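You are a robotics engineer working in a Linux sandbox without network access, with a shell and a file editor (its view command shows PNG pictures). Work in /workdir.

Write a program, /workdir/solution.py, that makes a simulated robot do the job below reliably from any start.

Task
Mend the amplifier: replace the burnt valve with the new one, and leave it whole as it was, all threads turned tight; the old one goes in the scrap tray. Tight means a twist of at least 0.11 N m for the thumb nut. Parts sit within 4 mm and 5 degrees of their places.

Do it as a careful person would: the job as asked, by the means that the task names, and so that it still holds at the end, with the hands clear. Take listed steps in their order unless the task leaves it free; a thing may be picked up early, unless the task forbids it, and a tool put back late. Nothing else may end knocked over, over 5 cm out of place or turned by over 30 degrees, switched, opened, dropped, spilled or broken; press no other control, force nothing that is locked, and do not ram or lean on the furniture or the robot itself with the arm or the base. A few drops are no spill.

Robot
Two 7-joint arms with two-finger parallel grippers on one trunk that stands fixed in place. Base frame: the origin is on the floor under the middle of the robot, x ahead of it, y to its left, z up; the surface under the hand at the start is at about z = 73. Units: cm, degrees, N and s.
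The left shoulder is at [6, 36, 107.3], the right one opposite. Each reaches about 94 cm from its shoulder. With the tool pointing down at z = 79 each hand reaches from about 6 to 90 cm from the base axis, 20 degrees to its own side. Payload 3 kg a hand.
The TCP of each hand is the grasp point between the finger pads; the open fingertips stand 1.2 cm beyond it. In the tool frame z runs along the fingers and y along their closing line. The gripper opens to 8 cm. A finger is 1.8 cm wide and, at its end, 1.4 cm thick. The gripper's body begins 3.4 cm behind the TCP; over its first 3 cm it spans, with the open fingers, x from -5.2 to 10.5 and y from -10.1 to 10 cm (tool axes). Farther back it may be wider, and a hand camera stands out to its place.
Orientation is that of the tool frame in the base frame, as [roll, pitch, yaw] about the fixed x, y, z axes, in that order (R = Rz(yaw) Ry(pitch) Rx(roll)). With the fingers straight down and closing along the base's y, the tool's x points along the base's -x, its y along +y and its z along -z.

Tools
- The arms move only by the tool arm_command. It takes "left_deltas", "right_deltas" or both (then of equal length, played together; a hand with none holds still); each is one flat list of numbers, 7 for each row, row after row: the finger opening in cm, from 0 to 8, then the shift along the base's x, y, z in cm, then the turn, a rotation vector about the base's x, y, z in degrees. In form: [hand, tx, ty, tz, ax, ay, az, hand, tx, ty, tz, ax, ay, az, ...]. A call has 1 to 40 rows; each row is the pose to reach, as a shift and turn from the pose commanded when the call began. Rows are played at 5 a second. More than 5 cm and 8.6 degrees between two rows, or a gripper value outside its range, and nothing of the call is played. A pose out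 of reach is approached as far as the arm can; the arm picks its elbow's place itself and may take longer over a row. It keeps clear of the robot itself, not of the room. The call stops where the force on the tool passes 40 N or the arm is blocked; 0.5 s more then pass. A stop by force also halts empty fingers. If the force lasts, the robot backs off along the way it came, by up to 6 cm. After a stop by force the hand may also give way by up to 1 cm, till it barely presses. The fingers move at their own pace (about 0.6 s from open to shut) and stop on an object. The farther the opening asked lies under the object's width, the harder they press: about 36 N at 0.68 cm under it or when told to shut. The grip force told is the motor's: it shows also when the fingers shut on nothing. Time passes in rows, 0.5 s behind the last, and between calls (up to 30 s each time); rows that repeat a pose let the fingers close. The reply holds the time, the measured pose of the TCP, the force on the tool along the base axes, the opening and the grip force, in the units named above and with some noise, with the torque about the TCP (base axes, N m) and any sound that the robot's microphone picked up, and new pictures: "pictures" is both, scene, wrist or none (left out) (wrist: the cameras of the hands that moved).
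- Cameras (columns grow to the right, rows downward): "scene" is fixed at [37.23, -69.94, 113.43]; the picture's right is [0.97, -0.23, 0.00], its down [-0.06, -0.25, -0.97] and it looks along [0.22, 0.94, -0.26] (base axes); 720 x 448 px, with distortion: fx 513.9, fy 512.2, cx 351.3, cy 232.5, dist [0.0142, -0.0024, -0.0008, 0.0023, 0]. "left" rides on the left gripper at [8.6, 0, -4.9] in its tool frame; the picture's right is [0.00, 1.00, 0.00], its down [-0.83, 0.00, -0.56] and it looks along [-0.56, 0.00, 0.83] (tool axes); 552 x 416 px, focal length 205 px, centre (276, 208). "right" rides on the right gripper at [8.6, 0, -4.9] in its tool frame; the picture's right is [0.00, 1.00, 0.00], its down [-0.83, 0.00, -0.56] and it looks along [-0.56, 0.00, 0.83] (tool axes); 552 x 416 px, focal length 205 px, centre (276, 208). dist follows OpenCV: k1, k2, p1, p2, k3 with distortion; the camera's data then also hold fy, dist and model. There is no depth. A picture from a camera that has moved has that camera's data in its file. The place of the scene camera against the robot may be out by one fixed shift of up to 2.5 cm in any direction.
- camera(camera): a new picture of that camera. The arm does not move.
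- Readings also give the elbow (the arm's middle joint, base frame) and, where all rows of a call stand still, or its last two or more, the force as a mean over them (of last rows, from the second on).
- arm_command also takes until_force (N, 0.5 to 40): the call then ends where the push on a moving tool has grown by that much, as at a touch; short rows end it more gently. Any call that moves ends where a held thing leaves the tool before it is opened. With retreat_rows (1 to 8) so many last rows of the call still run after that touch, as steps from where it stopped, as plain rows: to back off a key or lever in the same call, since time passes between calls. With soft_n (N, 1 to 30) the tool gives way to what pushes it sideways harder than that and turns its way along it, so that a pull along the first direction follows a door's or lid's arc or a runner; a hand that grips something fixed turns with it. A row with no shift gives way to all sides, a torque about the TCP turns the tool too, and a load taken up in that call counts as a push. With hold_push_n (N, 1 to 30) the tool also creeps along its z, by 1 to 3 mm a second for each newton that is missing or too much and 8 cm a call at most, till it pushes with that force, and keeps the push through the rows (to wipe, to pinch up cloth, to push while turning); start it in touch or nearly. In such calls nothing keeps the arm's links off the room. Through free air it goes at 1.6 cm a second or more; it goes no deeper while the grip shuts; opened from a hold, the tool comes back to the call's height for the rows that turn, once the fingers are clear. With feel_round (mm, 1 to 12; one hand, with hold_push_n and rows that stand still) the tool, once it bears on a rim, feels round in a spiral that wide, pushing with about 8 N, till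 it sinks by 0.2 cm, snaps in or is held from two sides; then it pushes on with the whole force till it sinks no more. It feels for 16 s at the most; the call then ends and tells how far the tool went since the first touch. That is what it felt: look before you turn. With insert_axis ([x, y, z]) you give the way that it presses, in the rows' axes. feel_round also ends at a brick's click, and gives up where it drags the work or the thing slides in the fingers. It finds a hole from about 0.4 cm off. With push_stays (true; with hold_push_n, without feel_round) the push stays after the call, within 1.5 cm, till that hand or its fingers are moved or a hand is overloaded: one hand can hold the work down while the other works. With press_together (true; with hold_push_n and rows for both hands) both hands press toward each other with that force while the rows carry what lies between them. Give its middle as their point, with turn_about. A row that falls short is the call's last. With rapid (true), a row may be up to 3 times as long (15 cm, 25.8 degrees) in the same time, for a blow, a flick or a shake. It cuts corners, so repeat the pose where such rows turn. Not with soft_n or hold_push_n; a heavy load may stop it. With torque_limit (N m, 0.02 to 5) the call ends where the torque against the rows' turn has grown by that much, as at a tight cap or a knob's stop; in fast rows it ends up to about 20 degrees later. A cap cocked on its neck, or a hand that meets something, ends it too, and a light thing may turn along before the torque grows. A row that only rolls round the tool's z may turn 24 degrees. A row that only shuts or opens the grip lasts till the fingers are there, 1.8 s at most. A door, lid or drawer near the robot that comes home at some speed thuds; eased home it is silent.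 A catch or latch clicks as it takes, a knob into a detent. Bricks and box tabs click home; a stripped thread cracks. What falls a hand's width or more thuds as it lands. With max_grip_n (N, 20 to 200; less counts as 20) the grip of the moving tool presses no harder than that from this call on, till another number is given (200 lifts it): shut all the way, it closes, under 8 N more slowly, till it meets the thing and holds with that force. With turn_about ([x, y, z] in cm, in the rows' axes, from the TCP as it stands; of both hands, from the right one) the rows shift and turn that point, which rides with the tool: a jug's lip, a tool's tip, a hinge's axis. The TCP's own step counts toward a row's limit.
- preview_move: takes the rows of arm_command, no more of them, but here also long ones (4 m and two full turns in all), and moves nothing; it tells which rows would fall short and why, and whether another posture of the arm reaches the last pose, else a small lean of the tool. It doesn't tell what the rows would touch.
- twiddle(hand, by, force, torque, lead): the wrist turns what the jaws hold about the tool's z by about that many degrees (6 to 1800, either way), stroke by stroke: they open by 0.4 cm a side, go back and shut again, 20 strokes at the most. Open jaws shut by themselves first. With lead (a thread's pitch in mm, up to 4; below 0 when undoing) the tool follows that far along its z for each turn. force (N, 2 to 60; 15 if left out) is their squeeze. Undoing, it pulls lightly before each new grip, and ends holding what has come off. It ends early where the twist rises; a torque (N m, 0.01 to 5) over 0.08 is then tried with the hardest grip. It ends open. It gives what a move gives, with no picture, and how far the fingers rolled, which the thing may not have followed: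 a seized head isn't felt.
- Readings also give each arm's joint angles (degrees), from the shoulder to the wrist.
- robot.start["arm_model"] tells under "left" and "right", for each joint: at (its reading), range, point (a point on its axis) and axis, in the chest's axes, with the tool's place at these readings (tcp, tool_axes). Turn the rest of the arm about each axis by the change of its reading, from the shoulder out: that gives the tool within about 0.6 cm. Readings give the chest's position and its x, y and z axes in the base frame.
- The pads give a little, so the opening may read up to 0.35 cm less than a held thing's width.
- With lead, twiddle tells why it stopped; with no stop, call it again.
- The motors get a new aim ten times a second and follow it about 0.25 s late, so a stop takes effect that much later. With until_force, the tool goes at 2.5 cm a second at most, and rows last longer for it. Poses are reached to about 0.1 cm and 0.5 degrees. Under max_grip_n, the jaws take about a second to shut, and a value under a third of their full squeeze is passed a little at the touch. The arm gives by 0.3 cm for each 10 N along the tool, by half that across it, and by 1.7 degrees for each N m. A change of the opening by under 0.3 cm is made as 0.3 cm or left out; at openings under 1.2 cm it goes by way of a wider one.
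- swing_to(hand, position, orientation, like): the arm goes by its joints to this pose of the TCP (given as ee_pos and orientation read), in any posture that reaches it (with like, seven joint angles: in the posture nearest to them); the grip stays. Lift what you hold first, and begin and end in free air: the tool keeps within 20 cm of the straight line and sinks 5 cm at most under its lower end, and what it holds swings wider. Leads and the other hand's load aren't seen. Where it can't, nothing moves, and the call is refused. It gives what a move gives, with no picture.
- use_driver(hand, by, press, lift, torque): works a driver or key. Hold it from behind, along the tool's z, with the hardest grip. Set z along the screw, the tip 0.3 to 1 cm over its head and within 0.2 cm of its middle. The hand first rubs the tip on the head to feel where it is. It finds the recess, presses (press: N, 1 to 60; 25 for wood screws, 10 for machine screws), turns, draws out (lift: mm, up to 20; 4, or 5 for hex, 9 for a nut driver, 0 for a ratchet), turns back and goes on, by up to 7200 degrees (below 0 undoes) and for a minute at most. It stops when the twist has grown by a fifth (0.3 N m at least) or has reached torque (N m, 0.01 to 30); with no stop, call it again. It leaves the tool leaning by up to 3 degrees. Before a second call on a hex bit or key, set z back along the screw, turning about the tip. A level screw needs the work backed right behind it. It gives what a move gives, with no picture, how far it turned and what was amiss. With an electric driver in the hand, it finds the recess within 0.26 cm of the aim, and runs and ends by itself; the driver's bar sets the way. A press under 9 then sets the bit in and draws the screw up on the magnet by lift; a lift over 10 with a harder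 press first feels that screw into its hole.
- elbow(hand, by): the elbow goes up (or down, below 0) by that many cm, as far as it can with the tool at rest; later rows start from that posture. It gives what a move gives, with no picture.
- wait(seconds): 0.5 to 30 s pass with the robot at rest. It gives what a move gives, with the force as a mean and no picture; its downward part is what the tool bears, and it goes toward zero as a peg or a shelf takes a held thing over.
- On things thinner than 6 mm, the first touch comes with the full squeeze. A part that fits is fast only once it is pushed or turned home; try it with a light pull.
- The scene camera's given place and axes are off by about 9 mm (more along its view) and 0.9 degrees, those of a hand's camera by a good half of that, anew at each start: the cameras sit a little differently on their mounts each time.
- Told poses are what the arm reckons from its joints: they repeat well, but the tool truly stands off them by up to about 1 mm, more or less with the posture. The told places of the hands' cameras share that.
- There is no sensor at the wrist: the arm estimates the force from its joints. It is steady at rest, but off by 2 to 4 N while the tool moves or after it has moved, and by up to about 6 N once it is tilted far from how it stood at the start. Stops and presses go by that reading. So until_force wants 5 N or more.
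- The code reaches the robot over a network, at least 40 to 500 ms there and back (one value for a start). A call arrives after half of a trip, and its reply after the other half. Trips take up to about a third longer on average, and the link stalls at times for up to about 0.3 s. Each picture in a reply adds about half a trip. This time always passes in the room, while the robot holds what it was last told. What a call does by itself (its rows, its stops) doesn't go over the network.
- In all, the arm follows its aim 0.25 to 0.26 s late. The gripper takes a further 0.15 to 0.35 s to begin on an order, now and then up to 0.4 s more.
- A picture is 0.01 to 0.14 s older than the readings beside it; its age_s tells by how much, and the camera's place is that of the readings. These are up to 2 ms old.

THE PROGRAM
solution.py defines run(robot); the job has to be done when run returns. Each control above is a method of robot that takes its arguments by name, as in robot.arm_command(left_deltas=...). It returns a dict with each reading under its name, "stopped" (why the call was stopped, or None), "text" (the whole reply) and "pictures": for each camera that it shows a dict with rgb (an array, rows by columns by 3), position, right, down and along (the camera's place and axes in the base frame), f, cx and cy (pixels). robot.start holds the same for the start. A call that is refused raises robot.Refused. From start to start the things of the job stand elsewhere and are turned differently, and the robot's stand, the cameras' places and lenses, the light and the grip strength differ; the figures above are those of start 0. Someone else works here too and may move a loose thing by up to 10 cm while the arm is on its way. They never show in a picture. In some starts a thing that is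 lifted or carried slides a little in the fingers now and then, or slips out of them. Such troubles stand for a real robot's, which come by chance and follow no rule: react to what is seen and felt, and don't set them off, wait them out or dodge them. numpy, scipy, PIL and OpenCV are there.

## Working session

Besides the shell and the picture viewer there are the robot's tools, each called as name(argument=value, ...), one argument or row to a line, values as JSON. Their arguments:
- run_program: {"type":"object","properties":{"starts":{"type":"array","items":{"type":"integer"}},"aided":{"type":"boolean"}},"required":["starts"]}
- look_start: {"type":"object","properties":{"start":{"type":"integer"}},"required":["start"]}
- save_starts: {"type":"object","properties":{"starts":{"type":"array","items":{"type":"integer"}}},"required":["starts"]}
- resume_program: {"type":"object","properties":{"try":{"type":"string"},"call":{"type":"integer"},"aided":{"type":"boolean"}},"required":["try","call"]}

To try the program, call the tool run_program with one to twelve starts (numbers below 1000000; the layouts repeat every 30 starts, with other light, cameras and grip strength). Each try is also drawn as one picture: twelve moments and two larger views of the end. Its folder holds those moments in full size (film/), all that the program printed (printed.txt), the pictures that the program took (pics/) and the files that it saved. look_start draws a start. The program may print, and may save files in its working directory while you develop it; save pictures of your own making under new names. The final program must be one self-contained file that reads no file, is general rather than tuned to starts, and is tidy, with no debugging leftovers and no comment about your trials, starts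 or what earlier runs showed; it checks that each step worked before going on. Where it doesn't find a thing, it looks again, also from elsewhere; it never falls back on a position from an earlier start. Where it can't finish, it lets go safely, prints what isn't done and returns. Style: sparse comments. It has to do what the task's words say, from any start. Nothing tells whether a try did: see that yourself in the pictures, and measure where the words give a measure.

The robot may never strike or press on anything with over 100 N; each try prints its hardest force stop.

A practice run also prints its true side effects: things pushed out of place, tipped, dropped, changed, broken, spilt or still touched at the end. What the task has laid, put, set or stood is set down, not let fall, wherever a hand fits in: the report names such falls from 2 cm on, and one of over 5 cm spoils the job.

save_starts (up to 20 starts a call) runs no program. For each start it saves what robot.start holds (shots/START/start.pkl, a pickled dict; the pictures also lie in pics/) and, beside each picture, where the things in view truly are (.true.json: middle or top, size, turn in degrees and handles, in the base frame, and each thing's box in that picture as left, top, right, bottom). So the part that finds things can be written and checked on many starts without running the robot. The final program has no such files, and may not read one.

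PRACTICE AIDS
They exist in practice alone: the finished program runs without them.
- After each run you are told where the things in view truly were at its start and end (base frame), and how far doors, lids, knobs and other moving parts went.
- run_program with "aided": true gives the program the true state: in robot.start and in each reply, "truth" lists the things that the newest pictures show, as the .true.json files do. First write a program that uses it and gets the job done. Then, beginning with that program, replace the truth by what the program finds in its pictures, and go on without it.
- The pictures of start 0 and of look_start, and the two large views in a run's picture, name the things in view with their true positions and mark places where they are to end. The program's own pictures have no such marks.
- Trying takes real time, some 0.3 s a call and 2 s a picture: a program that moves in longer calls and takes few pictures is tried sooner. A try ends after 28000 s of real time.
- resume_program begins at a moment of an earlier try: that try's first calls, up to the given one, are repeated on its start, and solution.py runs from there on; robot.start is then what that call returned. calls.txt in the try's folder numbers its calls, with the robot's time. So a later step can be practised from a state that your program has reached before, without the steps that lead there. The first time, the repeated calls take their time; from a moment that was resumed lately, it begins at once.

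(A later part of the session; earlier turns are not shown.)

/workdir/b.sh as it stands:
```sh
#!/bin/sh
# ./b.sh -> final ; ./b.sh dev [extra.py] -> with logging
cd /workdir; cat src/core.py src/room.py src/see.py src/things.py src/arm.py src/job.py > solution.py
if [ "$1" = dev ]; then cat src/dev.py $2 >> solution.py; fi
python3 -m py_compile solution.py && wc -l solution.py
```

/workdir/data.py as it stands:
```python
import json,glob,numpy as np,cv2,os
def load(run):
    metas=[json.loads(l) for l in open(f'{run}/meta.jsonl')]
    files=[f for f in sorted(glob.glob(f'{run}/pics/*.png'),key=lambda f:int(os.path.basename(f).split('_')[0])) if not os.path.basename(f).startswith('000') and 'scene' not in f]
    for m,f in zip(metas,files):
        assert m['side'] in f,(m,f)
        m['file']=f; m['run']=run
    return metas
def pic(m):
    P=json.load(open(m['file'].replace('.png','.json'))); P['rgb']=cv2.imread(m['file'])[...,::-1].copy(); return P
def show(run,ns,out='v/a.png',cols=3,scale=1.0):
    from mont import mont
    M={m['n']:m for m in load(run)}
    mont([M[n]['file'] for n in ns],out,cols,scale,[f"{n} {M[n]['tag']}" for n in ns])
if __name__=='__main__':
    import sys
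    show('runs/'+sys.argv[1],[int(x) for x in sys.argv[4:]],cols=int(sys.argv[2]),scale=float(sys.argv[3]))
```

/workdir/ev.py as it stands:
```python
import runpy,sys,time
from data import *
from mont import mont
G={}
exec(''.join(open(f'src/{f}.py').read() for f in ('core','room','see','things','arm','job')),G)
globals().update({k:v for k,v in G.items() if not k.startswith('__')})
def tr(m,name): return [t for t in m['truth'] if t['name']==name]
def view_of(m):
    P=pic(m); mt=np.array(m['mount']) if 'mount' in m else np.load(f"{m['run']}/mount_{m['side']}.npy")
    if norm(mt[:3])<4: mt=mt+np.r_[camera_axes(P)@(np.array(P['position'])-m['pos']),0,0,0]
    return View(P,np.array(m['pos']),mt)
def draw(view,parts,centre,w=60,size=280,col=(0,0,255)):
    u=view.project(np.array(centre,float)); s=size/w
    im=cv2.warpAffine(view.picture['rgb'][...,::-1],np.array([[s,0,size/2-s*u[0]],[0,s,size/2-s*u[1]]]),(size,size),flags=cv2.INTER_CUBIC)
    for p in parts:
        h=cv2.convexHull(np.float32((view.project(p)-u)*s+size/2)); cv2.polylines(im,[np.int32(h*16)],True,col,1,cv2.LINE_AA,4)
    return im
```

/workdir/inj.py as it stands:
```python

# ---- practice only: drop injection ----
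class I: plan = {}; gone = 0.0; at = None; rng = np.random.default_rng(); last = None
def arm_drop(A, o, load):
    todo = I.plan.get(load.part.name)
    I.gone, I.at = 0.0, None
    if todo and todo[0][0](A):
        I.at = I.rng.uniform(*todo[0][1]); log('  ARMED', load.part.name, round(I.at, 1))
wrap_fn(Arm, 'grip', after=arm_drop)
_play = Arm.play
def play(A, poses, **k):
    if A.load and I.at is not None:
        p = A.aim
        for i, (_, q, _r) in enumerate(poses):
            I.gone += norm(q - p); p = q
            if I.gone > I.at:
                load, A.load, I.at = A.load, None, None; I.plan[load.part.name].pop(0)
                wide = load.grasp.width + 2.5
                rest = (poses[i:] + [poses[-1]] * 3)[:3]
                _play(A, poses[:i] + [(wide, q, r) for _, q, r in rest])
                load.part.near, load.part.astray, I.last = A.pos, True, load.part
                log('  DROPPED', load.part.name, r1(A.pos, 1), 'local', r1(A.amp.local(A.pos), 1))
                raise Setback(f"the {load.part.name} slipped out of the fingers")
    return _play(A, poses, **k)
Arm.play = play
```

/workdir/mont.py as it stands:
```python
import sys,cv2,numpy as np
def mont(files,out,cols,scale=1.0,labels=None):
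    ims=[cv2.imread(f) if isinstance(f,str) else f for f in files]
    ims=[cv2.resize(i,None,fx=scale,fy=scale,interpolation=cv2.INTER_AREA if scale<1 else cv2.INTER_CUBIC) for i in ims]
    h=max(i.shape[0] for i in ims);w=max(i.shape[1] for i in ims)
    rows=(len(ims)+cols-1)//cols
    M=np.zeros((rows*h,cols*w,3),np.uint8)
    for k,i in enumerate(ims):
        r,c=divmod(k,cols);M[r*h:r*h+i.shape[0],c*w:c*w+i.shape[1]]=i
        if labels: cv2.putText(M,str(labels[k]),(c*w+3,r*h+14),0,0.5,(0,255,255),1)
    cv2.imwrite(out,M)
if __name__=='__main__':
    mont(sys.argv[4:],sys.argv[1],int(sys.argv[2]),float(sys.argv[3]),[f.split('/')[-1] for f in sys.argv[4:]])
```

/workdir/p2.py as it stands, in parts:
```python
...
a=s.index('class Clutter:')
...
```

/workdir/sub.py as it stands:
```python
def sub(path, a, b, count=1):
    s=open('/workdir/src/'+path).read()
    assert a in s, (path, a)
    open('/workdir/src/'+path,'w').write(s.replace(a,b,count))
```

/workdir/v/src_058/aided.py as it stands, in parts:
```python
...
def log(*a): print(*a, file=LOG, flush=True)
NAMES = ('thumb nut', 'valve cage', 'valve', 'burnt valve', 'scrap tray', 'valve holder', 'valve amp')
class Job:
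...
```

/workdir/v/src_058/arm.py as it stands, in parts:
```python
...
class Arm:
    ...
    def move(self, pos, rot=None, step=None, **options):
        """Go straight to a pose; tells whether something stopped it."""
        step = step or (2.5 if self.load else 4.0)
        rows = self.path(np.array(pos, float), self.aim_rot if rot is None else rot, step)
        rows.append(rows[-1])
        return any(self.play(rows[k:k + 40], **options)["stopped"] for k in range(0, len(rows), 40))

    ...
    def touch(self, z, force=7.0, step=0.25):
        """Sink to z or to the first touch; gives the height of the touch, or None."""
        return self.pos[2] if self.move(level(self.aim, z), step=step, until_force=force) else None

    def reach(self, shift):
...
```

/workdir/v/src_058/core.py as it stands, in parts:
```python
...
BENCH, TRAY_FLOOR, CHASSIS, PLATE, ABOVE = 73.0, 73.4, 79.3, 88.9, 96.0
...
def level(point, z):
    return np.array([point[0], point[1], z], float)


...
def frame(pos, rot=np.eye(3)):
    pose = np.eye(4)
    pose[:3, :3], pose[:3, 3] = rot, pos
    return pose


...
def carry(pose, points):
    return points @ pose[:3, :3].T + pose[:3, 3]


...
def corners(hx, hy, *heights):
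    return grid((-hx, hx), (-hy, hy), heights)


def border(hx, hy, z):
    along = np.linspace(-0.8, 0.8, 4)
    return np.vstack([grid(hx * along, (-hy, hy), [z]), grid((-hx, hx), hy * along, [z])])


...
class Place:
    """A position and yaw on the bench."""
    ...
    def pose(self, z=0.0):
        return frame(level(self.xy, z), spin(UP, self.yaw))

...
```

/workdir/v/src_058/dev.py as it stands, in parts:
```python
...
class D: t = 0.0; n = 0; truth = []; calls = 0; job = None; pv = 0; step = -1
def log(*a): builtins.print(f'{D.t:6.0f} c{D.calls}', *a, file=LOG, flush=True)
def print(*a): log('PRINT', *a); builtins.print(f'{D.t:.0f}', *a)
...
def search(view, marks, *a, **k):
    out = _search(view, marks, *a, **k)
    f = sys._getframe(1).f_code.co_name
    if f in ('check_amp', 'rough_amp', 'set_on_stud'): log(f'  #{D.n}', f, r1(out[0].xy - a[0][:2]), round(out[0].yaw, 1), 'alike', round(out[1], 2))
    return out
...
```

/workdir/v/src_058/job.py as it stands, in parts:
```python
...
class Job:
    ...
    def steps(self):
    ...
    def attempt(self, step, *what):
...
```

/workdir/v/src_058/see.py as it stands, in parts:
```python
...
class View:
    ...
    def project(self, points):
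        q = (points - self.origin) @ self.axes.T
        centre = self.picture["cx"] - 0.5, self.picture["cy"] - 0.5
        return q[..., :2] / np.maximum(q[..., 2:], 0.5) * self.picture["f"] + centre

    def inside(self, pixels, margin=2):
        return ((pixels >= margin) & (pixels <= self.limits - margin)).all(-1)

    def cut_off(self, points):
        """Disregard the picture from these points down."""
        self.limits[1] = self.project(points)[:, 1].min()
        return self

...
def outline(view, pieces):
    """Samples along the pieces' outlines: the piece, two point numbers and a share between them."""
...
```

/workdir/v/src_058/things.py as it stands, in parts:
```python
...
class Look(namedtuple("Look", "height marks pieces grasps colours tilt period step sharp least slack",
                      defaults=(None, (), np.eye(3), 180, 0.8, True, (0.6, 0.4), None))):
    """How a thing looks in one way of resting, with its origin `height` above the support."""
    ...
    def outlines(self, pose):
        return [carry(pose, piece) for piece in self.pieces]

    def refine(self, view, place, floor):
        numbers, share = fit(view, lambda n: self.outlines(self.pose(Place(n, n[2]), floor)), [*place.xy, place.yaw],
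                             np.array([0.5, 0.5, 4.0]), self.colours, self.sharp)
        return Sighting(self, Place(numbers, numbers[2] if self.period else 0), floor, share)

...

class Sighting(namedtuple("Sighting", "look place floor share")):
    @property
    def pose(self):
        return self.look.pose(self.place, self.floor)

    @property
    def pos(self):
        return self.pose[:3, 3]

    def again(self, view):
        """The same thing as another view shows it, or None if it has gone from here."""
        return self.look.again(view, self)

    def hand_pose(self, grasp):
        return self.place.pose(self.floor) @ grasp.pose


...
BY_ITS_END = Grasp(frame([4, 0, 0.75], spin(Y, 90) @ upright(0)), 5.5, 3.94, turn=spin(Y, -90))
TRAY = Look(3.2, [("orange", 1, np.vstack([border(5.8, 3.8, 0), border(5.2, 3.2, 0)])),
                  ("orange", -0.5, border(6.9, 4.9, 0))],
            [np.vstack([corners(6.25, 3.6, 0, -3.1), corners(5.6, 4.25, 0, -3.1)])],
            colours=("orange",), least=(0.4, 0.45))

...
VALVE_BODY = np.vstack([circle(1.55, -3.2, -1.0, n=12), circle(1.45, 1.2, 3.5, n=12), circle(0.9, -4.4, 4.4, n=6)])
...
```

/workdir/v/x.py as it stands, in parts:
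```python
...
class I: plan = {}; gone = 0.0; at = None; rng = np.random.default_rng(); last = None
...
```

```bash
cd /workdir && cat > t58.py <<'E'
from ev import *
ims=[]
for run in sorted(glob.glob('runs/058_*')):
    M=load(run)
    for i,m in enumerate(M):
        if m['tag'].startswith('scrap<'):
            t=tr(m,'scrap tray') or tr(M[i-1],'scrap tray'); t=t[0]
            v=view_of(m); pose=frame(np.array(m['pos']),np.array(m['rot']))@np.array(m['lpose'])
            v.cut_off(carry(pose,VALVE_BODY))
            seen=Sighting(TRAY,Place(t['centre'],t['yaw']),BENCH,1)
            here=seen.place.pose(seen.pos[2])
            marks=[(n,w,p[v.inside(v.project(carry(here,p)))]) for n,w,p in TRAY.marks]
            pl,al=search(v,[k for k in marks if len(k[2])] or TRAY.marks,seen.pos,.8,.8,seen.place.yaw+np.array([-5,0,5]))
            f=TRAY.refine(v,seen.place,BENCH)
            print(run[5:],m['n'],[len(k[2]) for k in marks],'alike %.2f'%al,(pl.xy-seen.place.xy).round(2),'share %.2f'%f.share,(f.place.xy-seen.place.xy).round(2),round(f.place.yaw-t['yaw'],1))
            if run[-2:] in ('47','83') and len(ims)<4 and 't147' not in run:
                im=draw(v,TRAY.outlines(seen.pose),seen.pos,w=300,size=400); ims.append(im)
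cv2.imwrite('v/a.png',np.hstack(ims))
E
python3 t58.py
```

```text
058_start145 35 [12, 7] alike 1.00 [ 0.32 -0.93] share 0.69 [0.02 0.17] 0.2
058_start147 35 [12, 6] alike 1.00 [-0.32 -0.93] share 0.60 [-0.1   0.15] -0.1
058_start150 35 [12, 6] alike 1.00 [ 0.45 -0.61] share 0.57 [0.16 0.2 ] 0.2
058_start151 35 [12, 6] alike 1.00 [ 0.19 -1.18] share 0.68 [0.03 0.13] -0.1
058_start152 35 [12, 7] alike 1.00 [ 0.32 -0.8 ] share 0.58 [0.1  0.15] -0.2
058_start153 40 [12, 6] alike 1.00 [ 0.19 -0.93] share 0.72 [-0.01  0.19] -0.1
058_start154 35 [12, 8] alike 1.00 [ 0.19 -0.86] share 0.58 [0.09 0.21] -0.2
058_start155 35 [12, 6] alike 1.00 [ 0.45 -0.93] share 0.32 [0.02 0.09] -0.0
058_start169 39 [14, 7] alike 1.00 [-0.19 -0.54] share 0.46 [-0.01  0.24] 0.7
058_start175 35 [12, 7] alike 1.00 [ 0.45 -0.93] share 0.38 [0.04 0.56] 0.0
058_start47 38 [12, 6] alike 1.00 [-0.19 -0.93] share 0.23 [-0.05  0.52] 0.5
058_start47 46 [12, 6] alike 1.00 [-0.19 -0.93] share 0.71 [-0.01  0.17] 0.0
058_start83 35 [12, 6] alike 1.00 [ 0.13 -0.48] share 0.35 [0.02 0.27] -0.5
058_start83 43 [12, 6] alike 1.00 [ 0.13 -0.48] share 0.36 [0.06 0.39] -0.9
```

View /workdir/v/a.png

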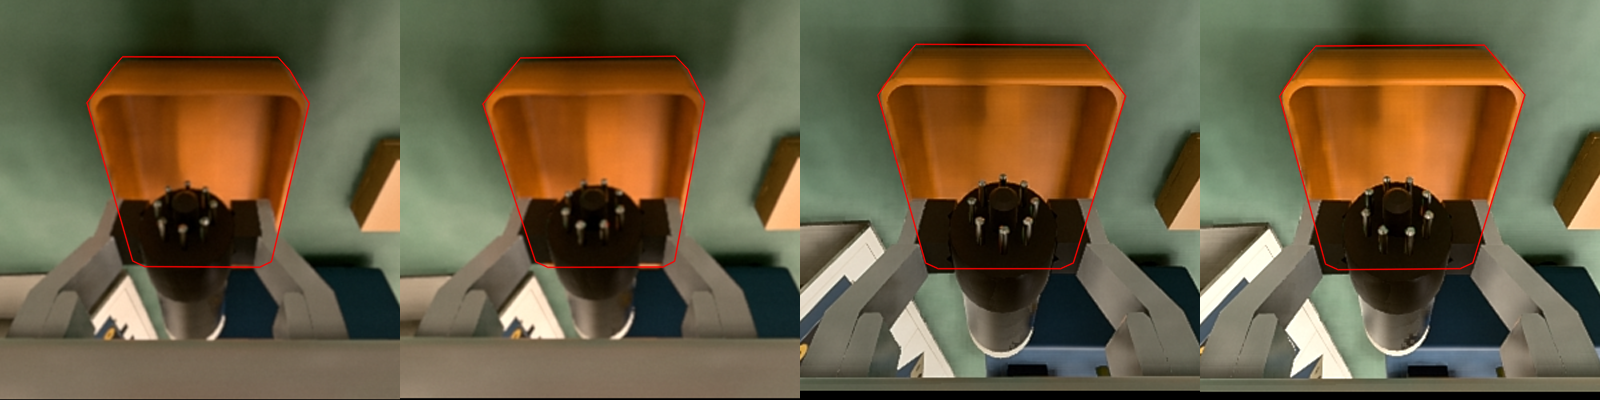

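```bash
cd /workdir && python3 - <<'E'
from sub import sub
sub('things.py','''class Sighting(namedtuple''','''class TrayLook(Look):
    def again(self, view, seen):
        """From close above, the hand's shadow hides much of the tray's outline."""
        return Look.again(self._replace(least=(0.4, 0.25)), view, seen)


class Sighting(namedtuple''')
sub('things.py','''TRAY = Look(3.2, [("orange", 1, np.vstack([border(5.8, 3.8, 0), border(5.2, 3.2, 0)])),
                  ("orange", -0.5, border(6.9, 4.9, 0))],
            [np.vstack([corners(6.25, 3.6, 0, -3.1), corners(5.6, 4.25, 0, -3.1)])],
            colours=("orange",), least=(0.4, 0.45))''','''TRAY = TrayLook(3.2, [("orange", 1, np.vstack([border(5.8, 3.8, 0), border(5.2, 3.2, 0)])),
                      ("orange", -0.5, border(6.9, 4.9, 0))],
                [np.vstack([corners(6.25, 3.6, 0, -3.1), corners(5.6, 4.25, 0, -3.1)])],
                colours=("orange",), least=(0.4, 0.45))''')
sub('arm.py','''        return self.pos[2] if self.move(level(self.aim, z), step=step, until_force=force) else None
''','''        stopped = self.move(level(self.aim, z), step=step, until_force=force)
        return self.pos[2] if stopped or self.pos[2] > z + 0.25 else None
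''')
E
for f in runs/0{28,29,40,45,58}_*/log.txt; do grep -H -B4 -E "(valve|damper|cage) slipped" $f | grep -E "grip|slipped|stop" | cut -c6-150; done | grep -v "thumb nut" | cut -c1-135; grep -n "def \|^class " e18.py; cat e18.py
```

```text
028_start2/log.txt-   596 c247   grip right new valve 3.07 [44.37, -7.95, 74.57] ([0.0, 0.0, 1.6], 0.0)
028_start2/log.txt-   598 c248    stop right [44.38, -7.94, 77.04] the held thing left the tool; the commanded pose is now the measured
028_start2/log.txt:   598 c248 PRINT Setback: the new valve slipped out of the fingers
028_start4/log.txt-   740 c318   grip left valve cage 0.94 [57.58, 38.16, 85.17] handy
028_start4/log.txt-   743 c320    stop left [57.52, 38.2, 99.57] the held thing left the tool; the commanded pose is now the measured o
028_start4/log.txt:   743 c320 PRINT Setback: the valve cage slipped out of the fingers
028_start5/log.txt-   815 c375   grip left valve cage 0.92 [57.62, 38.01, 85.22] handy
028_start5/log.txt-   820 c377    stop left [57.66, 37.99, 104.0] the held thing left the tool; the commanded pose is now the measured 
028_start5/log.txt:   820 c377 PRINT Setback: the valve cage slipped out of the fingers
028_start9/log.txt-   802 c345   grip left valve cage 0.92 [57.72, 33.29, 85.19] handy
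028_start9/log.txt-   803 c346    stop left [57.67, 33.27, 87.69] the held thing left the tool; the commanded pose is now the measured 
028_start9/log.txt:   803 c346 PRINT Setback: the valve cage slipped out of the fingers
029_start22/log.txt-   453 c174   grip left valve cage 0.93 [58.57, 19.04, 91.38] handy
029_start22/log.txt-   461 c178    stop left [57.55, 48.08, 96.27] the held thing left the tool; the commanded pose is now the measured
029_start22/log.txt:   461 c178 PRINT Setback: the valve cage slipped out of the fingers
040_start35/log.txt-   677 c301   grip left valve damper 3.94 36.6 [44.45, 41.14, 74.38] handy
040_start35/log.txt-   679 c302    stop left [44.47, 41.14, 76.93] the held thing left the tool; the commanded pose is now the measured
040_start35/log.txt:   679 c302 PRINT Setback: the valve damper slipped out of the fingers
045_start46/log.txt-   638 c288   grip right new valve 3.07 40.4 [41.75, -1.7, 74.55] handy
045_start46/log.txt-   640 c289    stop right [41.77, -1.78, 77.08] the held thing left the tool; the commanded pose is now the measure
045_start46/log.txt:   640 c289 PRINT Setback: the new valve slipped out of the fingers
058_start147/log.txt-   711 c290   grip right new valve 2.81 33.1 [40.59, -11.12, 74.5] ([3.0, 0.0, 1.6], 'z', [-0.0, -0.0, -1.0], 'tur
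058_start147/log.txt-   714 c292    stop right [40.58, -11.13, 79.01] the held thing left the tool; the commanded pose is now the measu
058_start147/log.txt:   714 c292 PRINT Setback: the new valve slipped out of the fingers
1:def experiment(robot):
3:    def arm_up(name, n, span):
5:        def when(A):
def experiment(robot):
    job = Job(robot); steps = job.steps(); R = I.rng
    def arm_up(name, n, span):
        left = [R.integers(n)]
        def when(A):
            left[0] -= 1
            return left[0] < 0
        I.plan[name] = [(when, span)]
    for k, s in enumerate(steps[:11]):
        if k == 7 and R.random() < 0.6: arm_up('valve damper', 1, (3, 60))
        if k == 8: arm_up('burnt valve', 2, (4, 50))
        if k == 9: arm_up('new valve', 2, (6, 50))
        if k == 10: arm_up('valve damper', 1, (15, 70))
        if not job.attempt(*s[1:]): print('FAILED', s[0]); break
    job.attempt(job.finish)
```

```bash
cd /workdir && cat > e23.py <<'E'
def experiment(robot):
    job = Job(robot); R = I.rng
    for s in job.steps():
        name = getattr(s[2], 'name', '')
        p = {'thumb nut': 0.3, 'valve cage': 0.7, 'valve damper': 0.3, 'new valve': 0.3}.get(name, 0)
        if name == 'thumb nut' and s[2].arm is job.right and s[1] == job.take_off: p = 0.6
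        I.plan = {name: [(lambda A: True, (2.5, 12 if name == 'new valve' else 19))]} if R.random() < p else {}
        if not job.attempt(*s[1:]): print('FAILED', s[0]); break
    I.plan = {}
    job.attempt(job.finish) or job.attempt(job.let_go)
def print(*a):
    log('PRINT', *a)
    if 'Setback' not in a[0]: builtins.print(f'{D.t:.0f}', *a)
E
cat inj.py e23.py > v/x.py; ./b.sh dev v/x.py
```

```text
2035 solution.py
```

run_program(
  starts=[156,157,158,159,160,161,162,163,164,165,166,167],
  aided=true,
)

```text
start 156: the program ran to its end; ended at 1901 s after 909 calls; force stops 0; side effects: none; picture: runs/059_start156/film.png
truly, at the start (base frame, cm): valve cage middle [58.6, 19.0, 85.5], turned -90.0 degrees; valve middle [58.6, 20.2, 83.3], turned -90.0 degrees; valve middle [42.1, 7.0, 74.5], turned 56.0 degrees; thumb nut middle [55.8, 27.8, 89.5], turned -90.0 degrees; thumb nut middle [61.4, 27.8, 89.5], turned -90.0 degrees; thumb nut middle [55.8, 10.2, 89.5], turned -90.0 degrees; thumb nut middle [61.4, 10.2, 89.5], turned -90.0 degrees; burnt valve middle [58.6, 14.4, 83.3], turned -90.0 degrees; scrap top [68.3, -4.0, 73.4], turned -90.0 degrees; covered pickup middle [56.8, -17.3, 74.2], turned -94.0 degrees; open-coil pickup middle [56.8, -24.5, 74.2], turned -87.0 degrees; tailpiece middle [71.3, -18.0, 73.7], turned -93.0 degrees; valve holder middle [55.3, -2.5, 73.9], turned -90.0 degrees; scrap tray middle [68.3, -4.0, 74.6], turned -90.0 degrees; guitar bridge middle [70.8, -24.5, 73.6], turned -86.0 degrees; valve amp middle [61.1, 19.0, 81.4], turned -90.0 degrees
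truly, at the end (base frame, cm): valve cage middle [58.6, 19.0, 85.5], turned -90.0 degrees; valve middle [58.6, 20.2, 83.3], turned -90.0 degrees; valve middle [58.6, 14.4, 83.3], turned -171.0 degrees; thumb nut middle [55.7, 27.8, 89.5], turned -104.0 degrees; thumb nut middle [61.3, 27.8, 89.5], turned -96.0 degrees; thumb nut middle [61.4, 10.2, 89.5], turned 16.0 degrees; thumb nut middle [55.8, 10.2, 89.5], turned -82.0 degrees; burnt valve middle [68.1, -3.8, 74.9], turned 0.0 degrees; scrap top [68.3, -4.0, 73.4], turned -90.0 degrees; guitar body middle [65.7, -53.0, 77.0], turned -90.0 degrees; open-coil pickup middle [56.8, -24.5, 74.2], turned -87.0 degrees; valve amp middle [61.1, 19.0, 81.4], turned -90.0 degrees
truly, parts that move: brown parts box right side turns from 90 (shut) to 0 (open) degrees: 0 at the start, 0 to 0 on the way, 0 at the end; brown parts box right back ear turns from 90 (shut) to 0 (open) degrees: 0 at the start, 0 to 0 on the way, 0 at the end; brown parts box right front ear turns from 90 (shut) to 0 (open) degrees: -0 at the start, -0 to -0 on the way, -0 at the end; brown parts box right lid wing turns from 90 (shut) to 0 (open) degrees: 0 at the start, 0 to 0 on the way, 0 at the end

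start 157: the program ran to its end; ended at 2096 s after 683 calls; force stops 19, the hardest at 46 N; side effects: none; picture: runs/059_start157/film.png
truly, at the start (base frame, cm): valve cage middle [58.6, 9.0, 85.5], turned -90.0 degrees; valve middle [58.6, 10.2, 83.3], turned -90.0 degrees; valve middle [43.3, -17.5, 74.6], turned -167.0 degrees; thumb nut middle [55.8, 17.8, 89.5], turned -90.0 degrees; thumb nut middle [61.4, 17.8, 89.5], turned -90.0 degrees; thumb nut middle [55.8, 0.2, 89.5], turned -90.0 degrees; thumb nut middle [61.4, 0.2, 89.5], turned -90.0 degrees; burnt valve middle [58.6, 4.4, 83.3], turned -90.0 degrees; scrap top [68.3, -14.0, 73.4], turned -90.0 degrees; valve holder middle [55.3, -12.5, 73.9], turned -90.0 degrees; covered pickup middle [56.8, -27.3, 74.2], turned -94.0 degrees; scrap tray middle [68.3, -14.0, 74.6], turned -90.0 degrees; valve amp middle [61.1, 9.0, 81.4], turned -90.0 degrees; open-coil pickup middle [56.8, -34.5, 74.2], turned -87.0 degrees; tailpiece middle [71.3, -28.0, 73.7], turned -93.0 degrees
truly, at the end (base frame, cm): valve damper middle [39.7, 8.5, 73.7], turned -83.0 degrees; valve cage middle [56.5, 57.2, 78.9], turned 103.0 degrees; valve middle [58.6, 10.2, 83.3], turned -90.0 degrees; valve middle [43.3, -17.5, 74.6], turned -167.0 degrees; thumb nut middle [46.5, 25.4, 73.6], turned -84.0 degrees; thumb nut middle [47.5, 31.5, 73.6], turned -83.0 degrees; thumb nut middle [42.0, -12.0, 73.6], turned -88.0 degrees; thumb nut middle [47.6, -11.9, 73.6], turned -96.0 degrees; burnt valve middle [58.6, 4.4, 83.3], turned -90.0 degrees; scrap top [68.3, -14.0, 73.4], turned -90.0 degrees; saddle box middle [52.1, 55.0, 73.8], turned -94.0 degrees; open-coil pickup middle [56.8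, -34.5, 74.2], turned -87.0 degrees; jack box middle [61.1, 55.6, 73.9], turned -79.0 degrees; covered pickup middle [56.8, -27.3, 74.2], turned -94.0 degrees; guitar body middle [65.7, -63.0, 77.0], turned -90.0 degrees; pin box middle [59.9, 64.2, 73.8], turned -96.0 degrees
truly, parts that move: brown parts box right back ear turns from 90 (shut) to 0 (open) degrees: 0 at the start, 0 to 0 on the way, 0 at the end; brown parts box right side turns from 90 (shut) to 0 (open) degrees: -0 at the start, -0 to -0 on the way, -0 at the end; brown parts box right front ear turns from 90 (shut) to 0 (open) degrees: 0 at the start, 0 to 0 on the way, 0 at the end
2078 FAILED take the cage off

start 158: the program ran to its end; ended at 1860 s after 796 calls; force stops 0; side effects: none; picture: runs/059_start158/film.png
truly, at the start (base frame, cm): valve cage middle [58.6, 4.0, 85.5], turned -90.0 degrees; valve middle [45.0, -7.4, 74.5], turned 120.0 degrees; thumb nut middle [55.8, 12.8, 89.5], turned -90.0 degrees; thumb nut middle [61.4, 12.8, 89.5], turned -90.0 degrees; thumb nut middle [55.8, -4.8, 89.5], turned -90.0 degrees; thumb nut middle [61.4, -4.8, 89.5], turned -90.0 degrees; burnt valve middle [58.6, -0.6, 83.3], turned -90.0 degrees; scrap top [68.3, -19.0, 73.4], turned -90.0 degrees; covered pickup middle [56.8, -32.3, 74.2], turned -94.0 degrees
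truly, at the end (base frame, cm): valve cage middle [58.6, 4.0, 85.5], turned -90.0 degrees; valve middle [58.6, 5.2, 83.3], turned -90.0 degrees; valve middle [58.6, -0.6, 83.3], turned 170.0 degrees; thumb nut middle [55.8, 12.8, 89.5], turned -102.0 degrees; thumb nut middle [61.4, 12.8, 89.5], turned -104.0 degrees; thumb nut middle [55.7, -4.8, 89.5], turned -103.0 degrees; thumb nut middle [61.3, -4.8, 89.5], turned 93.0 degrees; burnt valve middle [68.3, -18.9, 75.0], turned 2.0 degrees; scrap top [68.2, -19.1, 73.4], turned -88.0 degrees; open-coil pickup middle [56.8, -39.5, 74.2], turned -87.0 degrees; covered pickup middle [56.8, -32.3, 74.2], turned -94.0 degrees; guitar body middle [65.7, -68.0, 77.0], turned -90.0 degrees; guitar bridge middle [70.8, -39.5, 73.6], turned -86.0 degrees
truly, parts that move: brown parts box right side turns from 90 (shut) to 0 (open) degrees: 0 at the start, 0 to 0 on the way, 0 at the end; brown parts box right back ear turns from 90 (shut) to 0 (open) degrees: 0 at the start, 0 to 0 on the way, 0 at the end; brown parts box right front ear turns from 90 (shut) to 0 (open) degrees: -0 at the start, -0 to -0 on the way, -0 at the end; brown parts box right lid wing turns from 90 (shut) to 0 (open) degrees: 0 at the start, 0 to 0 on the way, 0 at the end

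start 159: the program ran to its end; ended at 1831 s after 816 calls; force stops 0; side effects: none; picture: runs/059_start159/film.png
truly, at the start (base frame, cm): valve cage middle [58.6, 4.0, 85.5], turned -90.0 degrees; valve middle [58.6, 5.2, 83.3], turned -90.0 degrees; valve middle [43.1, -15.4, 74.6], turned 127.0 degrees; thumb nut middle [55.8, 12.8, 89.5], turned -90.0 degrees; thumb nut middle [61.4, 12.8, 89.5], turned -90.0 degrees; thumb nut middle [55.8, -4.8, 89.5], turned -90.0 degrees; thumb nut middle [61.4, -4.8, 89.5], turned -90.0 degrees; burnt valve middle [58.6, -0.6, 83.3], turned -90.0 degrees; scrap top [68.3, -19.0, 73.4], turned -90.0 degrees; valve holder middle [55.3, -17.5, 73.9], turned -90.0 degrees; covered pickup middle [56.8, -32.3, 74.2], turned -94.0 degrees; scrap tray middle [68.3, -19.0, 74.6], turned -90.0 degrees; open-coil pickup middle [56.8, -39.5, 74.2], turned -87.0 degrees; tailpiece middle [71.3, -33.0, 73.7], turned -93.0 degrees
truly, at the end (base frame, cm): valve cage middle [58.6, 4.0, 85.5], turned -90.0 degrees; valve middle [58.6, 5.2, 83.3], turned -90.0 degrees; valve middle [58.6, -0.6, 83.3], turned 177.0 degrees; thumb nut middle [55.7, 12.8, 89.5], turned -59.0 degrees; thumb nut middle [61.3, 12.8, 89.6], turned -179.0 degrees; thumb nut middle [55.8, -4.8, 89.5], turned 130.0 degrees; thumb nut middle [61.4, -4.8, 89.5], turned -94.0 degrees; burnt valve middle [68.7, -19.1, 74.9], turned 0.0 degrees; scrap top [68.3, -19.0, 73.4], turned -90.0 degrees; saddle box middle [52.1, 50.0, 73.8], turned -94.0 degrees; open-coil pickup middle [56.8, -39.5, 74.2], turned -87.0 degrees; jack box middle [59.7, 49.8, 73.9], turned -87.0 degrees; pick tin middle [52.3, 59.5, 73.8], turned -85.0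 degrees; covered pickup middle [56.8, -32.3, 74.2], turned -94.0 degrees; pin box middle [59.9, 59.2, 73.8], turned -96.0 degrees; brown parts box right side middle [44.9, 68.9, 73.1], turned to 0.0 degrees (shut 90.0, open 0.0)
truly, parts that move: brown parts box right side turns from 90 (shut) to 0 (open) degrees: 0 at the start, 0 to 0 on the way, 0 at the end; brown parts box right back ear turns from 90 (shut) to 0 (open) degrees: 0 at the start, 0 to 0 on the way, 0 at the end; brown parts box right lid wing turns from 90 (shut) to 0 (open) degrees: 0 at the start, 0 to 0 on the way, 0 at the end; brown parts box right front ear turns from 90 (shut) to 0 (open) degrees: -0 at the start, -0 to -0 on the way, -0 at the end

start 160: the program ran to its end; ended at 2106 s after 895 calls; force stops 0; side effects: none; picture: runs/059_start160/film.png
truly, at the start (base frame, cm): valve cage middle [68.6, -1.0, 85.5], turned -90.0 degrees; valve middle [68.6, 0.2, 83.3], turned -90.0 degrees; valve middle [58.6, -19.1, 74.5], turned -177.0 degrees; thumb nut middle [65.8, 7.8, 89.5], turned -90.0 degrees; thumb nut middle [71.4, 7.8, 89.5], turned -90.0 degrees; thumb nut middle [65.8, -9.8, 89.5], turned -90.0 degrees; thumb nut middle [71.4, -9.8, 89.5], turned -90.0 degrees; burnt valve middle [68.6, -5.6, 83.3], turned -90.0 degrees; scrap top [78.3, -24.0, 73.4], turned -90.0 degrees; valve holder middle [65.3, -22.5, 73.9], turned -90.0 degrees
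truly, at the end (base frame, cm): valve cage middle [68.6, -1.1, 85.5], turned -90.0 degrees; valve middle [68.6, 0.2, 83.3], turned -90.0 degrees; valve middle [68.6, -5.6, 83.3], turned -170.0 degrees; thumb nut middle [65.8, 7.8, 89.5], turned 103.0 degrees; thumb nut middle [71.4, 7.8, 89.5], turned 25.0 degrees; thumb nut middle [65.8, -9.8, 89.5], turned -112.0 degrees; thumb nut middle [71.4, -9.8, 89.5], turned -95.0 degrees; burnt valve middle [78.8, -23.9, 74.9], turned -1.0 degrees; scrap top [78.4, -24.0, 73.4], turned -90.0 degrees; open-coil pickup middle [66.8, -44.5, 74.2], turned -87.0 degrees; covered pickup middle [66.8, -37.3, 74.2], turned -94.0 degrees
truly, parts that move: brown parts box right side turns from 90 (shut) to 0 (open) degrees: 0 at the start, 0 to 0 on the way, 0 at the end; brown parts box right back ear turns from 90 (shut) to 0 (open) degrees: 0 at the start, 0 to 0 on the way, 0 at the end; brown parts box right front ear turns from 90 (shut) to 0 (open) degrees: -0 at the start, -0 to -0 on the way, -0 at the end

start 161: the program ran to its end; ended at 1831 s after 796 calls; force stops 0; side effects: none; picture: runs/059_start161/film.png
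truly, at the start (base frame, cm): valve cage middle [58.6, 9.0, 85.5], turned -90.0 degrees; valve middle [58.6, 10.2, 83.3], turned -90.0 degrees; valve middle [45.5, -11.3, 74.5], turned -154.0 degrees; thumb nut middle [55.8, 17.8, 89.5], turned -90.0 degrees; thumb nut middle [61.4, 17.8, 89.5], turned -90.0 degrees; thumb nut middle [55.8, 0.2, 89.5], turned -90.0 degrees; thumb nut middle [61.4, 0.2, 89.5], turned -90.0 degrees; burnt valve middle [58.6, 4.4, 83.3], turned -90.0 degrees; scrap top [68.3, -14.0, 73.4], turned -90.0 degrees; valve amp middle [61.1, 9.0, 81.4], turned -90.0 degrees; covered pickup middle [56.8, -27.3, 74.2], turned -94.0 degrees; open-coil pickup middle [56.8, -34.5, 74.2], turned -87.0 degrees; valve holder middle [55.3, -12.5, 73.9], turned -90.0 degrees; scrap tray middle [68.3, -14.0, 74.6], turned -90.0 degrees; tailpiece middle [71.3, -28.0, 73.7], turned -93.0 degrees
truly, at the end (base frame, cm): valve cage middle [58.6, 9.1, 85.5], turned -90.0 degrees; valve middle [58.5, 10.2, 83.3], turned -90.0 degrees; valve middle [58.6, 4.4, 83.3], turned -169.0 degrees; thumb nut middle [55.7, 17.8, 89.5], turned -113.0 degrees; thumb nut middle [61.3, 17.8, 89.5], turned -82.0 degrees; thumb nut middle [55.8, 0.2, 89.5], turned -108.0 degrees; thumb nut middle [61.4, 0.2, 89.5], turned -106.0 degrees; burnt valve middle [68.6, -13.8, 74.9], turned 0.0 degrees; scrap top [68.3, -14.0, 73.4], turned -90.0 degrees; open-coil pickup middle [56.8, -34.5, 74.2], turned -87.0 degrees; covered pickup middle [56.8, -27.3, 74.2], turned -94.0 degrees; guitar body middle [65.7, -63.0, 77.0], turned -90.0 degrees; guitar bridge middle [70.8, -34.5, 73.6], turned -86.0 degrees
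truly, parts that move: brown parts box right side turns from 90 (shut) to 0 (open) degrees: 0 at the start, 0 to 0 on the way, 0 at the end; brown parts box right back ear turns from 90 (shut) to 0 (open) degrees: 0 at the start, 0 to 0 on the way, 0 at the end; brown parts box right front ear turns from 90 (shut) to 0 (open) degrees: -0 at the start, -0 to -0 on the way, -0 at the end; brown parts box right lid wing turns from 90 (shut) to 0 (open) degrees: 0 at the start, 0 to 0 on the way, 0 at the end

start 162: the program ran to its end; ended at 1755 s after 798 calls; force stops 0; side effects: none; picture: runs/059_start162/film.png
truly, at the start (base frame, cm): valve cage middle [58.6, 9.0, 85.5], turned -90.0 degrees; valve middle [58.6, 10.2, 83.3], turned -90.0 degrees; valve middle [42.4, 9.7, 74.5], turned -147.0 degrees; thumb nut middle [55.8, 17.8, 89.5], turned -90.0 degrees; thumb nut middle [61.4, 17.8, 89.5], turned -90.0 degrees; thumb nut middle [55.8, 0.2, 89.5], turned -90.0 degrees; thumb nut middle [61.4, 0.2, 89.5], turned -90.0 degrees; burnt valve middle [58.6, 4.4, 83.3], turned -90.0 degrees; scrap top [68.3, -14.0, 73.4], turned -90.0 degrees; scrap tray middle [68.3, -14.0, 74.6], turned -90.0 degrees; valve holder middle [55.3, -12.5, 73.9], turned -90.0 degrees; covered pickup middle [56.8, -27.3, 74.2], turned -94.0 degrees; tailpiece middle [71.3, -28.0, 73.7], turned -93.0 degrees; valve amp middle [61.2, 9.0, 81.4], turned -90.0 degrees; open-coil pickup middle [56.8, -34.5, 74.2], turned -87.0 degrees; guitar bridge middle [70.8, -34.5, 73.6], turned -86.0 degrees
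truly, at the end (base frame, cm): valve cage middle [58.6, 8.9, 85.5], turned -90.0 degrees; valve middle [58.6, 10.2, 83.3], turned -90.0 degrees; valve middle [58.6, 4.4, 83.3], turned 81.0 degrees; thumb nut middle [55.8, 17.8, 89.5], turned -164.0 degrees; thumb nut middle [61.4, 17.8, 89.5], turned -110.0 degrees; thumb nut middle [55.8, 0.2, 89.5], turned -111.0 degrees; thumb nut middle [61.4, 0.2, 89.5], turned -107.0 degrees; burnt valve middle [68.7, -13.9, 74.9], turned 0.0 degrees; scrap top [68.3, -14.0, 73.4], turned -90.0 degrees; open-coil pickup middle [56.8, -34.5, 74.2], turned -87.0 degrees; covered pickup middle [56.8, -27.3, 74.2], turned -94.0 degrees; guitar body middle [65.7, -63.0, 77.0], turned -90.0 degrees; guitar bridge middle [70.8, -34.5, 73.6], turned -86.0 degrees
truly, parts that move: brown parts box right side turns from 90 (shut) to 0 (open) degrees: 0 at the start, 0 to 0 on the way, 0 at the end; brown parts box right back ear turns from 90 (shut) to 0 (open) degrees: 0 at the start, 0 to 0 on the way, 0 at the end

start 163: the program ran to its end; ended at 3395 s after 1923 calls; force stops 0; side effects: none; picture: runs/059_start163/film.png
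truly, at the start (base frame, cm): valve cage middle [58.6, 9.0, 85.5], turned -90.0 degrees; valve middle [58.6, 10.2, 83.3], turned -90.0 degrees; valve middle [44.3, 12.4, 74.5], turned -150.0 degrees; thumb nut middle [55.8, 17.8, 89.5], turned -90.0 degrees; thumb nut middle [61.4, 17.8, 89.5], turned -90.0 degrees; thumb nut middle [55.8, 0.2, 89.5], turned -90.0 degrees; thumb nut middle [61.4, 0.2, 89.5], turned -90.0 degrees; burnt valve middle [58.6, 4.4, 83.3], turned -90.0 degrees; scrap top [68.3, -14.0, 73.4], turned -90.0 degrees; valve amp middle [61.2, 9.0, 81.4], turned -90.0 degrees; leaflet middle [88.7, 20.1, 86.3], turned -90.0 degrees; valve holder middle [55.3, -12.5, 73.9], turned -90.0 degrees
truly, at the end (base frame, cm): valve cage middle [58.6, 8.9, 85.5], turned -90.0 degrees; valve middle [58.6, 10.2, 83.3], turned -90.0 degrees; valve middle [58.6, 4.4, 83.3], turned -171.0 degrees; thumb nut middle [55.7, 17.8, 89.5], turned -110.0 degrees; thumb nut middle [61.3, 17.8, 89.5], turned -104.0 degrees; thumb nut middle [54.1, -13.6, 75.4], turned -93.0 degrees; thumb nut middle [47.6, -13.4, 73.6], turned -92.0 degrees; burnt valve middle [68.6, -13.8, 74.9], turned 0.0 degrees; scrap top [68.3, -14.0, 73.4], turned -90.0 degrees; saddle box middle [52.1, 55.0, 73.8], turned -94.0 degrees; open-coil pickup middle [56.8, -34.5, 74.2], turned -87.0 degrees; jack box middle [59.7, 54.8, 73.9], turned -87.0 degrees; pick tin middle [52.3, 64.5, 73.8], turned -85.0 degrees; covered pickup middle [56.8, -27.3, 74.2], turned -94.0 degrees; guitar body middle [65.7, -63.0, 77.0], turned -90.0 degrees; pin box middle [59.9, 64.2, 73.8], turned -96.0 degrees
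truly, parts that move: brown parts box right side turns from 90 (shut) to 0 (open) degrees: 0 at the start, 0 to 0 on the way, 0 at the end; brown parts box right front ear turns from 90 (shut) to 0 (open) degrees: -0 at the start, -0 to -0 on the way, -0 at the end; brown parts box right back ear turns from 90 (shut) to 0 (open) degrees: 0 at the start, 0 to 0 on the way, 0 at the end; brown parts box right lid wing turns from 90 (shut) to 0 (open) degrees: 0 at the start, 0 to 0 on the way, 0 at the end; brown parts box back wall turns from 90 (shut) to 0 (open) degrees: -0 at the start, -0 to -0 on the way, -0 at the end; brown parts box left front ear turns from 90 (shut) to 0 (open) degrees: -0 at the start, -0 to -0 on the way, -0 at the end; brown parts box front wall turns from 90 (shut) to 0 (open) degrees: -0 at the start, -0 to -0 on the way, -0 at the end; brown parts box wall top turns from 90 (shut) to 0 (open) degrees: -0 at the start, -0 to -0 on the way, -0 at the end
3378 FAILED turn a thumb nut tight

start 164: the program ran to its end; ended at 1951 s after 936 calls; force stops 0; side effects: none; picture: runs/059_start164/film.png
truly, at the start (base frame, cm): valve cage middle [58.6, 9.0, 85.5], turned -90.0 degrees; valve middle [36.4, -14.4, 74.5], turned 141.0 degrees; thumb nut middle [55.8, 17.8, 89.5], turned -90.0 degrees; thumb nut middle [61.4, 17.8, 89.5], turned -90.0 degrees; thumb nut middle [55.8, 0.2, 89.5], turned -90.0 degrees; thumb nut middle [61.4, 0.2, 89.5], turned -90.0 degrees; burnt valve middle [58.6, 4.4, 83.3], turned -90.0 degrees; scrap top [68.3, -14.0, 73.4], turned -90.0 degrees; valve holder middle [55.3, -12.5, 73.9], turned -90.0 degrees; scrap tray middle [68.3, -14.0, 74.6], turned -90.0 degrees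; covered pickup middle [56.8, -27.3, 74.2], turned -94.0 degrees; valve amp middle [61.1, 9.0, 81.4], turned -90.0 degrees; open-coil pickup middle [56.8, -34.5, 74.2], turned -87.0 degrees; tailpiece middle [71.3, -28.0, 73.7], turned -93.0 degrees; guitar bridge middle [70.8, -34.5, 73.6], turned -86.0 degrees
truly, at the end (base frame, cm): valve cage middle [58.6, 8.9, 85.5], turned 90.0 degrees; valve middle [58.6, 4.4, 83.3], turned -171.0 degrees; thumb nut middle [55.7, 17.8, 89.5], turned 160.0 degrees; thumb nut middle [61.3, 17.8, 89.5], turned 85.0 degrees; burnt valve middle [68.6, -13.8, 74.9], turned 1.0 degrees; scrap top [68.3, -14.0, 73.4], turned -90.0 degrees; open-coil pickup middle [56.8, -34.5, 74.2], turned -87.0 degrees; covered pickup middle [56.8, -27.3, 74.2], turned -94.0 degrees; guitar body middle [65.7, -63.0, 77.0], turned -90.0 degrees; guitar bridge middle [70.8, -34.5, 73.6], turned -86.0 degrees
truly, parts that move: brown parts box right side turns from 90 (shut) to 0 (open) degrees: 0 at the start, 0 to 0 on the way, 0 at the end

start 165: the program ran to its end; ended at 1873 s after 729 calls; force stops 0; side effects: none; picture: runs/059_start165/film.png
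truly, at the start (base frame, cm): valve cage middle [58.6, 9.0, 85.5], turned -90.0 degrees; valve middle [58.6, 10.2, 83.3], turned -90.0 degrees; valve middle [45.5, -0.7, 74.6], turned 11.0 degrees; thumb nut middle [55.8, 17.8, 89.5], turned -90.0 degrees; thumb nut middle [61.4, 17.8, 89.5], turned -90.0 degrees; thumb nut middle [55.8, 0.2, 89.5], turned -90.0 degrees; thumb nut middle [61.4, 0.2, 89.5], turned -90.0 degrees; burnt valve middle [58.6, 4.4, 83.3], turned -90.0 degrees; scrap top [68.3, -14.0, 73.4], turned -90.0 degrees; valve amp middle [61.2, 9.0, 81.4], turned -90.0 degrees; covered pickup middle [56.8, -27.3, 74.2], turned -94.0 degrees; open-coil pickup middle [56.8, -34.5, 74.2], turned -87.0 degrees
truly, at the end (base frame, cm): valve cage middle [58.7, 9.0, 85.5], turned -90.0 degrees; valve middle [58.6, 10.2, 83.3], turned -90.0 degrees; valve middle [58.6, 4.4, 83.3], turned 180.0 degrees; thumb nut middle [55.8, 17.8, 89.5], turned -110.0 degrees; thumb nut middle [61.4, 17.8, 89.5], turned -70.0 degrees; thumb nut middle [55.8, 0.2, 89.5], turned -115.0 degrees; thumb nut middle [61.4, 0.2, 89.5], turned -116.0 degrees; burnt valve middle [68.6, -13.8, 74.9], turned 0.0 degrees; scrap top [68.3, -14.0, 73.4], turned -90.0 degrees; open-coil pickup middle [56.8, -34.5, 74.2], turned -87.0 degrees; covered pickup middle [56.8, -27.3, 74.2], turned -94.0 degrees; guitar body middle [65.7, -63.0, 77.0], turned -90.0 degrees; guitar bridge middle [70.8, -34.5, 73.6], turned -86.0 degrees

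start 166: the program ran to its end; ended at 1820 s after 865 calls; force stops 0; side effects: none; picture: runs/059_start166/film.png
truly, at the start (base frame, cm): valve cage middle [58.6, 14.0, 85.5], turned -90.0 degrees; valve middle [58.6, 15.2, 83.3], turned -90.0 degrees; valve middle [47.3, 5.5, 74.5], turned 130.0 degrees; thumb nut middle [55.8, 22.8, 89.5], turned -90.0 degrees; thumb nut middle [61.4, 22.8, 89.5], turned -90.0 degrees; thumb nut middle [55.8, 5.2, 89.5], turned -90.0 degrees; thumb nut middle [61.4, 5.2, 89.5], turned -90.0 degrees; burnt valve middle [58.6, 9.4, 83.3], turned -90.0 degrees; scrap top [68.3, -9.0, 73.4], turned -90.0 degrees; valve holder middle [55.3, -7.5, 73.9], turned -90.0 degrees; scrap tray middle [68.3, -9.0, 74.6], turned -90.0 degrees; covered pickup middle [56.8, -22.3, 74.2], turned -94.0 degrees; valve amp middle [61.1, 14.0, 81.4], turned -90.0 degrees; tailpiece middle [71.3, -23.0, 73.7], turned -93.0 degrees; open-coil pickup middle [56.8, -29.5, 74.2], turned -87.0 degrees; guitar bridge middle [70.8, -29.5, 73.6], turned -86.0 degrees
truly, at the end (base frame, cm): valve cage middle [58.6, 13.9, 85.5], turned 90.0 degrees; valve middle [58.6, 15.2, 83.3], turned -90.0 degrees; valve middle [58.6, 9.4, 83.3], turned 153.0 degrees; thumb nut middle [55.8, 22.8, 89.5], turned -99.0 degrees; thumb nut middle [61.4, 22.8, 89.5], turned -59.0 degrees; thumb nut middle [55.8, 5.2, 89.5], turned -116.0 degrees; thumb nut middle [61.4, 5.2, 89.5], turned -98.0 degrees; burnt valve middle [68.6, -8.9, 74.9], turned 0.0 degrees; scrap top [68.3, -9.0, 73.4], turned -90.0 degrees; saddle box middle [52.1, 60.0, 73.8], turned -94.0 degrees; open-coil pickup middle [56.8, -29.5, 74.2], turned -87.0 degrees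; jack box middle [59.7, 59.8, 73.9], turned -87.0 degrees; guitar body middle [65.7, -58.0, 77.0], turned -90.0 degrees; pick tin middle [52.3, 69.5, 73.8], turned -85.0 degrees; covered pickup middle [56.8, -22.3, 74.2], turned -94.0 degrees; pin box middle [59.9, 69.2, 73.8], turned -96.0 degrees
truly, parts that move: brown parts box right lid wing turns from 90 (shut) to 0 (open) degrees: 0 at the start, 0 to 0 on the way, 0 at the end; brown parts box right back ear turns from 90 (shut) to 0 (open) degrees: 0 at the start, 0 to 0 on the way, 0 at the end; brown parts box right side turns from 90 (shut) to 0 (open) degrees: 0 at the start, 0 to 0 on the way, 0 at the end; brown parts box right front ear turns from 90 (shut) to 0 (open) degrees: -0 at the start, -0 to -0 on the way, -0 at the end

start 167: the program ran to its end; ended at 3480 s after 1086 calls; force stops 0; side effects: none; picture: runs/059_start167/film.png
truly, at the start (base frame, cm): valve cage middle [63.6, 14.0, 85.5], turned -90.0 degrees; valve middle [63.6, 15.2, 83.3], turned -90.0 degrees; valve middle [50.4, 18.6, 74.5], turned -149.0 degrees; thumb nut middle [60.8, 22.8, 89.5], turned -90.0 degrees; thumb nut middle [66.4, 22.8, 89.5], turned -90.0 degrees; thumb nut middle [60.8, 5.2, 89.5], turned -90.0 degrees; thumb nut middle [66.4, 5.2, 89.5], turned -90.0 degrees; burnt valve middle [63.6, 9.4, 83.3], turned -90.0 degrees; scrap top [73.3, -9.0, 73.4], turned -90.0 degrees; valve holder middle [60.3, -7.5, 73.9], turned -90.0 degrees; covered pickup middle [61.8, -22.3, 74.2], turned -94.0 degrees; scrap tray middle [73.3, -9.0, 74.6], turned -90.0 degrees; open-coil pickup middle [61.8, -29.5, 74.2], turned -87.0 degrees; valve amp middle [66.2, 14.0, 81.4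], turned -90.0 degrees; tailpiece middle [76.3, -23.0, 73.7], turned -93.0 degrees
truly, at the end (base frame, cm): valve damper middle [66.0, 12.4, 80.8], turned -90.0 degrees; valve cage middle [65.6, 46.0, 79.3], turned 45.0 degrees; valve middle [63.6, 15.2, 83.3], turned -90.0 degrees; valve middle [50.4, 18.6, 74.5], turned -149.0 degrees; thumb nut middle [65.3, 34.6, 73.6], turned -76.0 degrees; thumb nut middle [66.3, 31.3, 73.6], turned -78.0 degrees; thumb nut middle [47.0, -8.5, 73.6], turned -89.0 degrees; thumb nut middle [52.5, -8.4, 73.6], turned -76.0 degrees; burnt valve middle [63.6, 9.4, 83.3], turned -90.0 degrees; scrap top [73.3, -9.0, 73.4], turned -90.0 degrees; open-coil pickup middle [61.8, -29.5, 74.2], turned -87.0 degrees; guitar body middle [70.7, -58.0, 77.0], turned -90.0 degrees; covered pickup middle [61.8, -22.3, 74.2], turned -94.0 degrees
truly, parts that move: brown parts box right side turns from 90 (shut) to 0 (open) degrees: 0 at the start, 0 to 0 on the way, 0 at the end; brown parts box right lid wing turns from 90 (shut) to 0 (open) degrees: 0 at the start, 0 to 0 on the way, 0 at the end; brown parts box right back ear turns from 90 (shut) to 0 (open) degrees: 0 at the start, 0 to 0 on the way, 0 at the end
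3455 FAILED take the damper off
```

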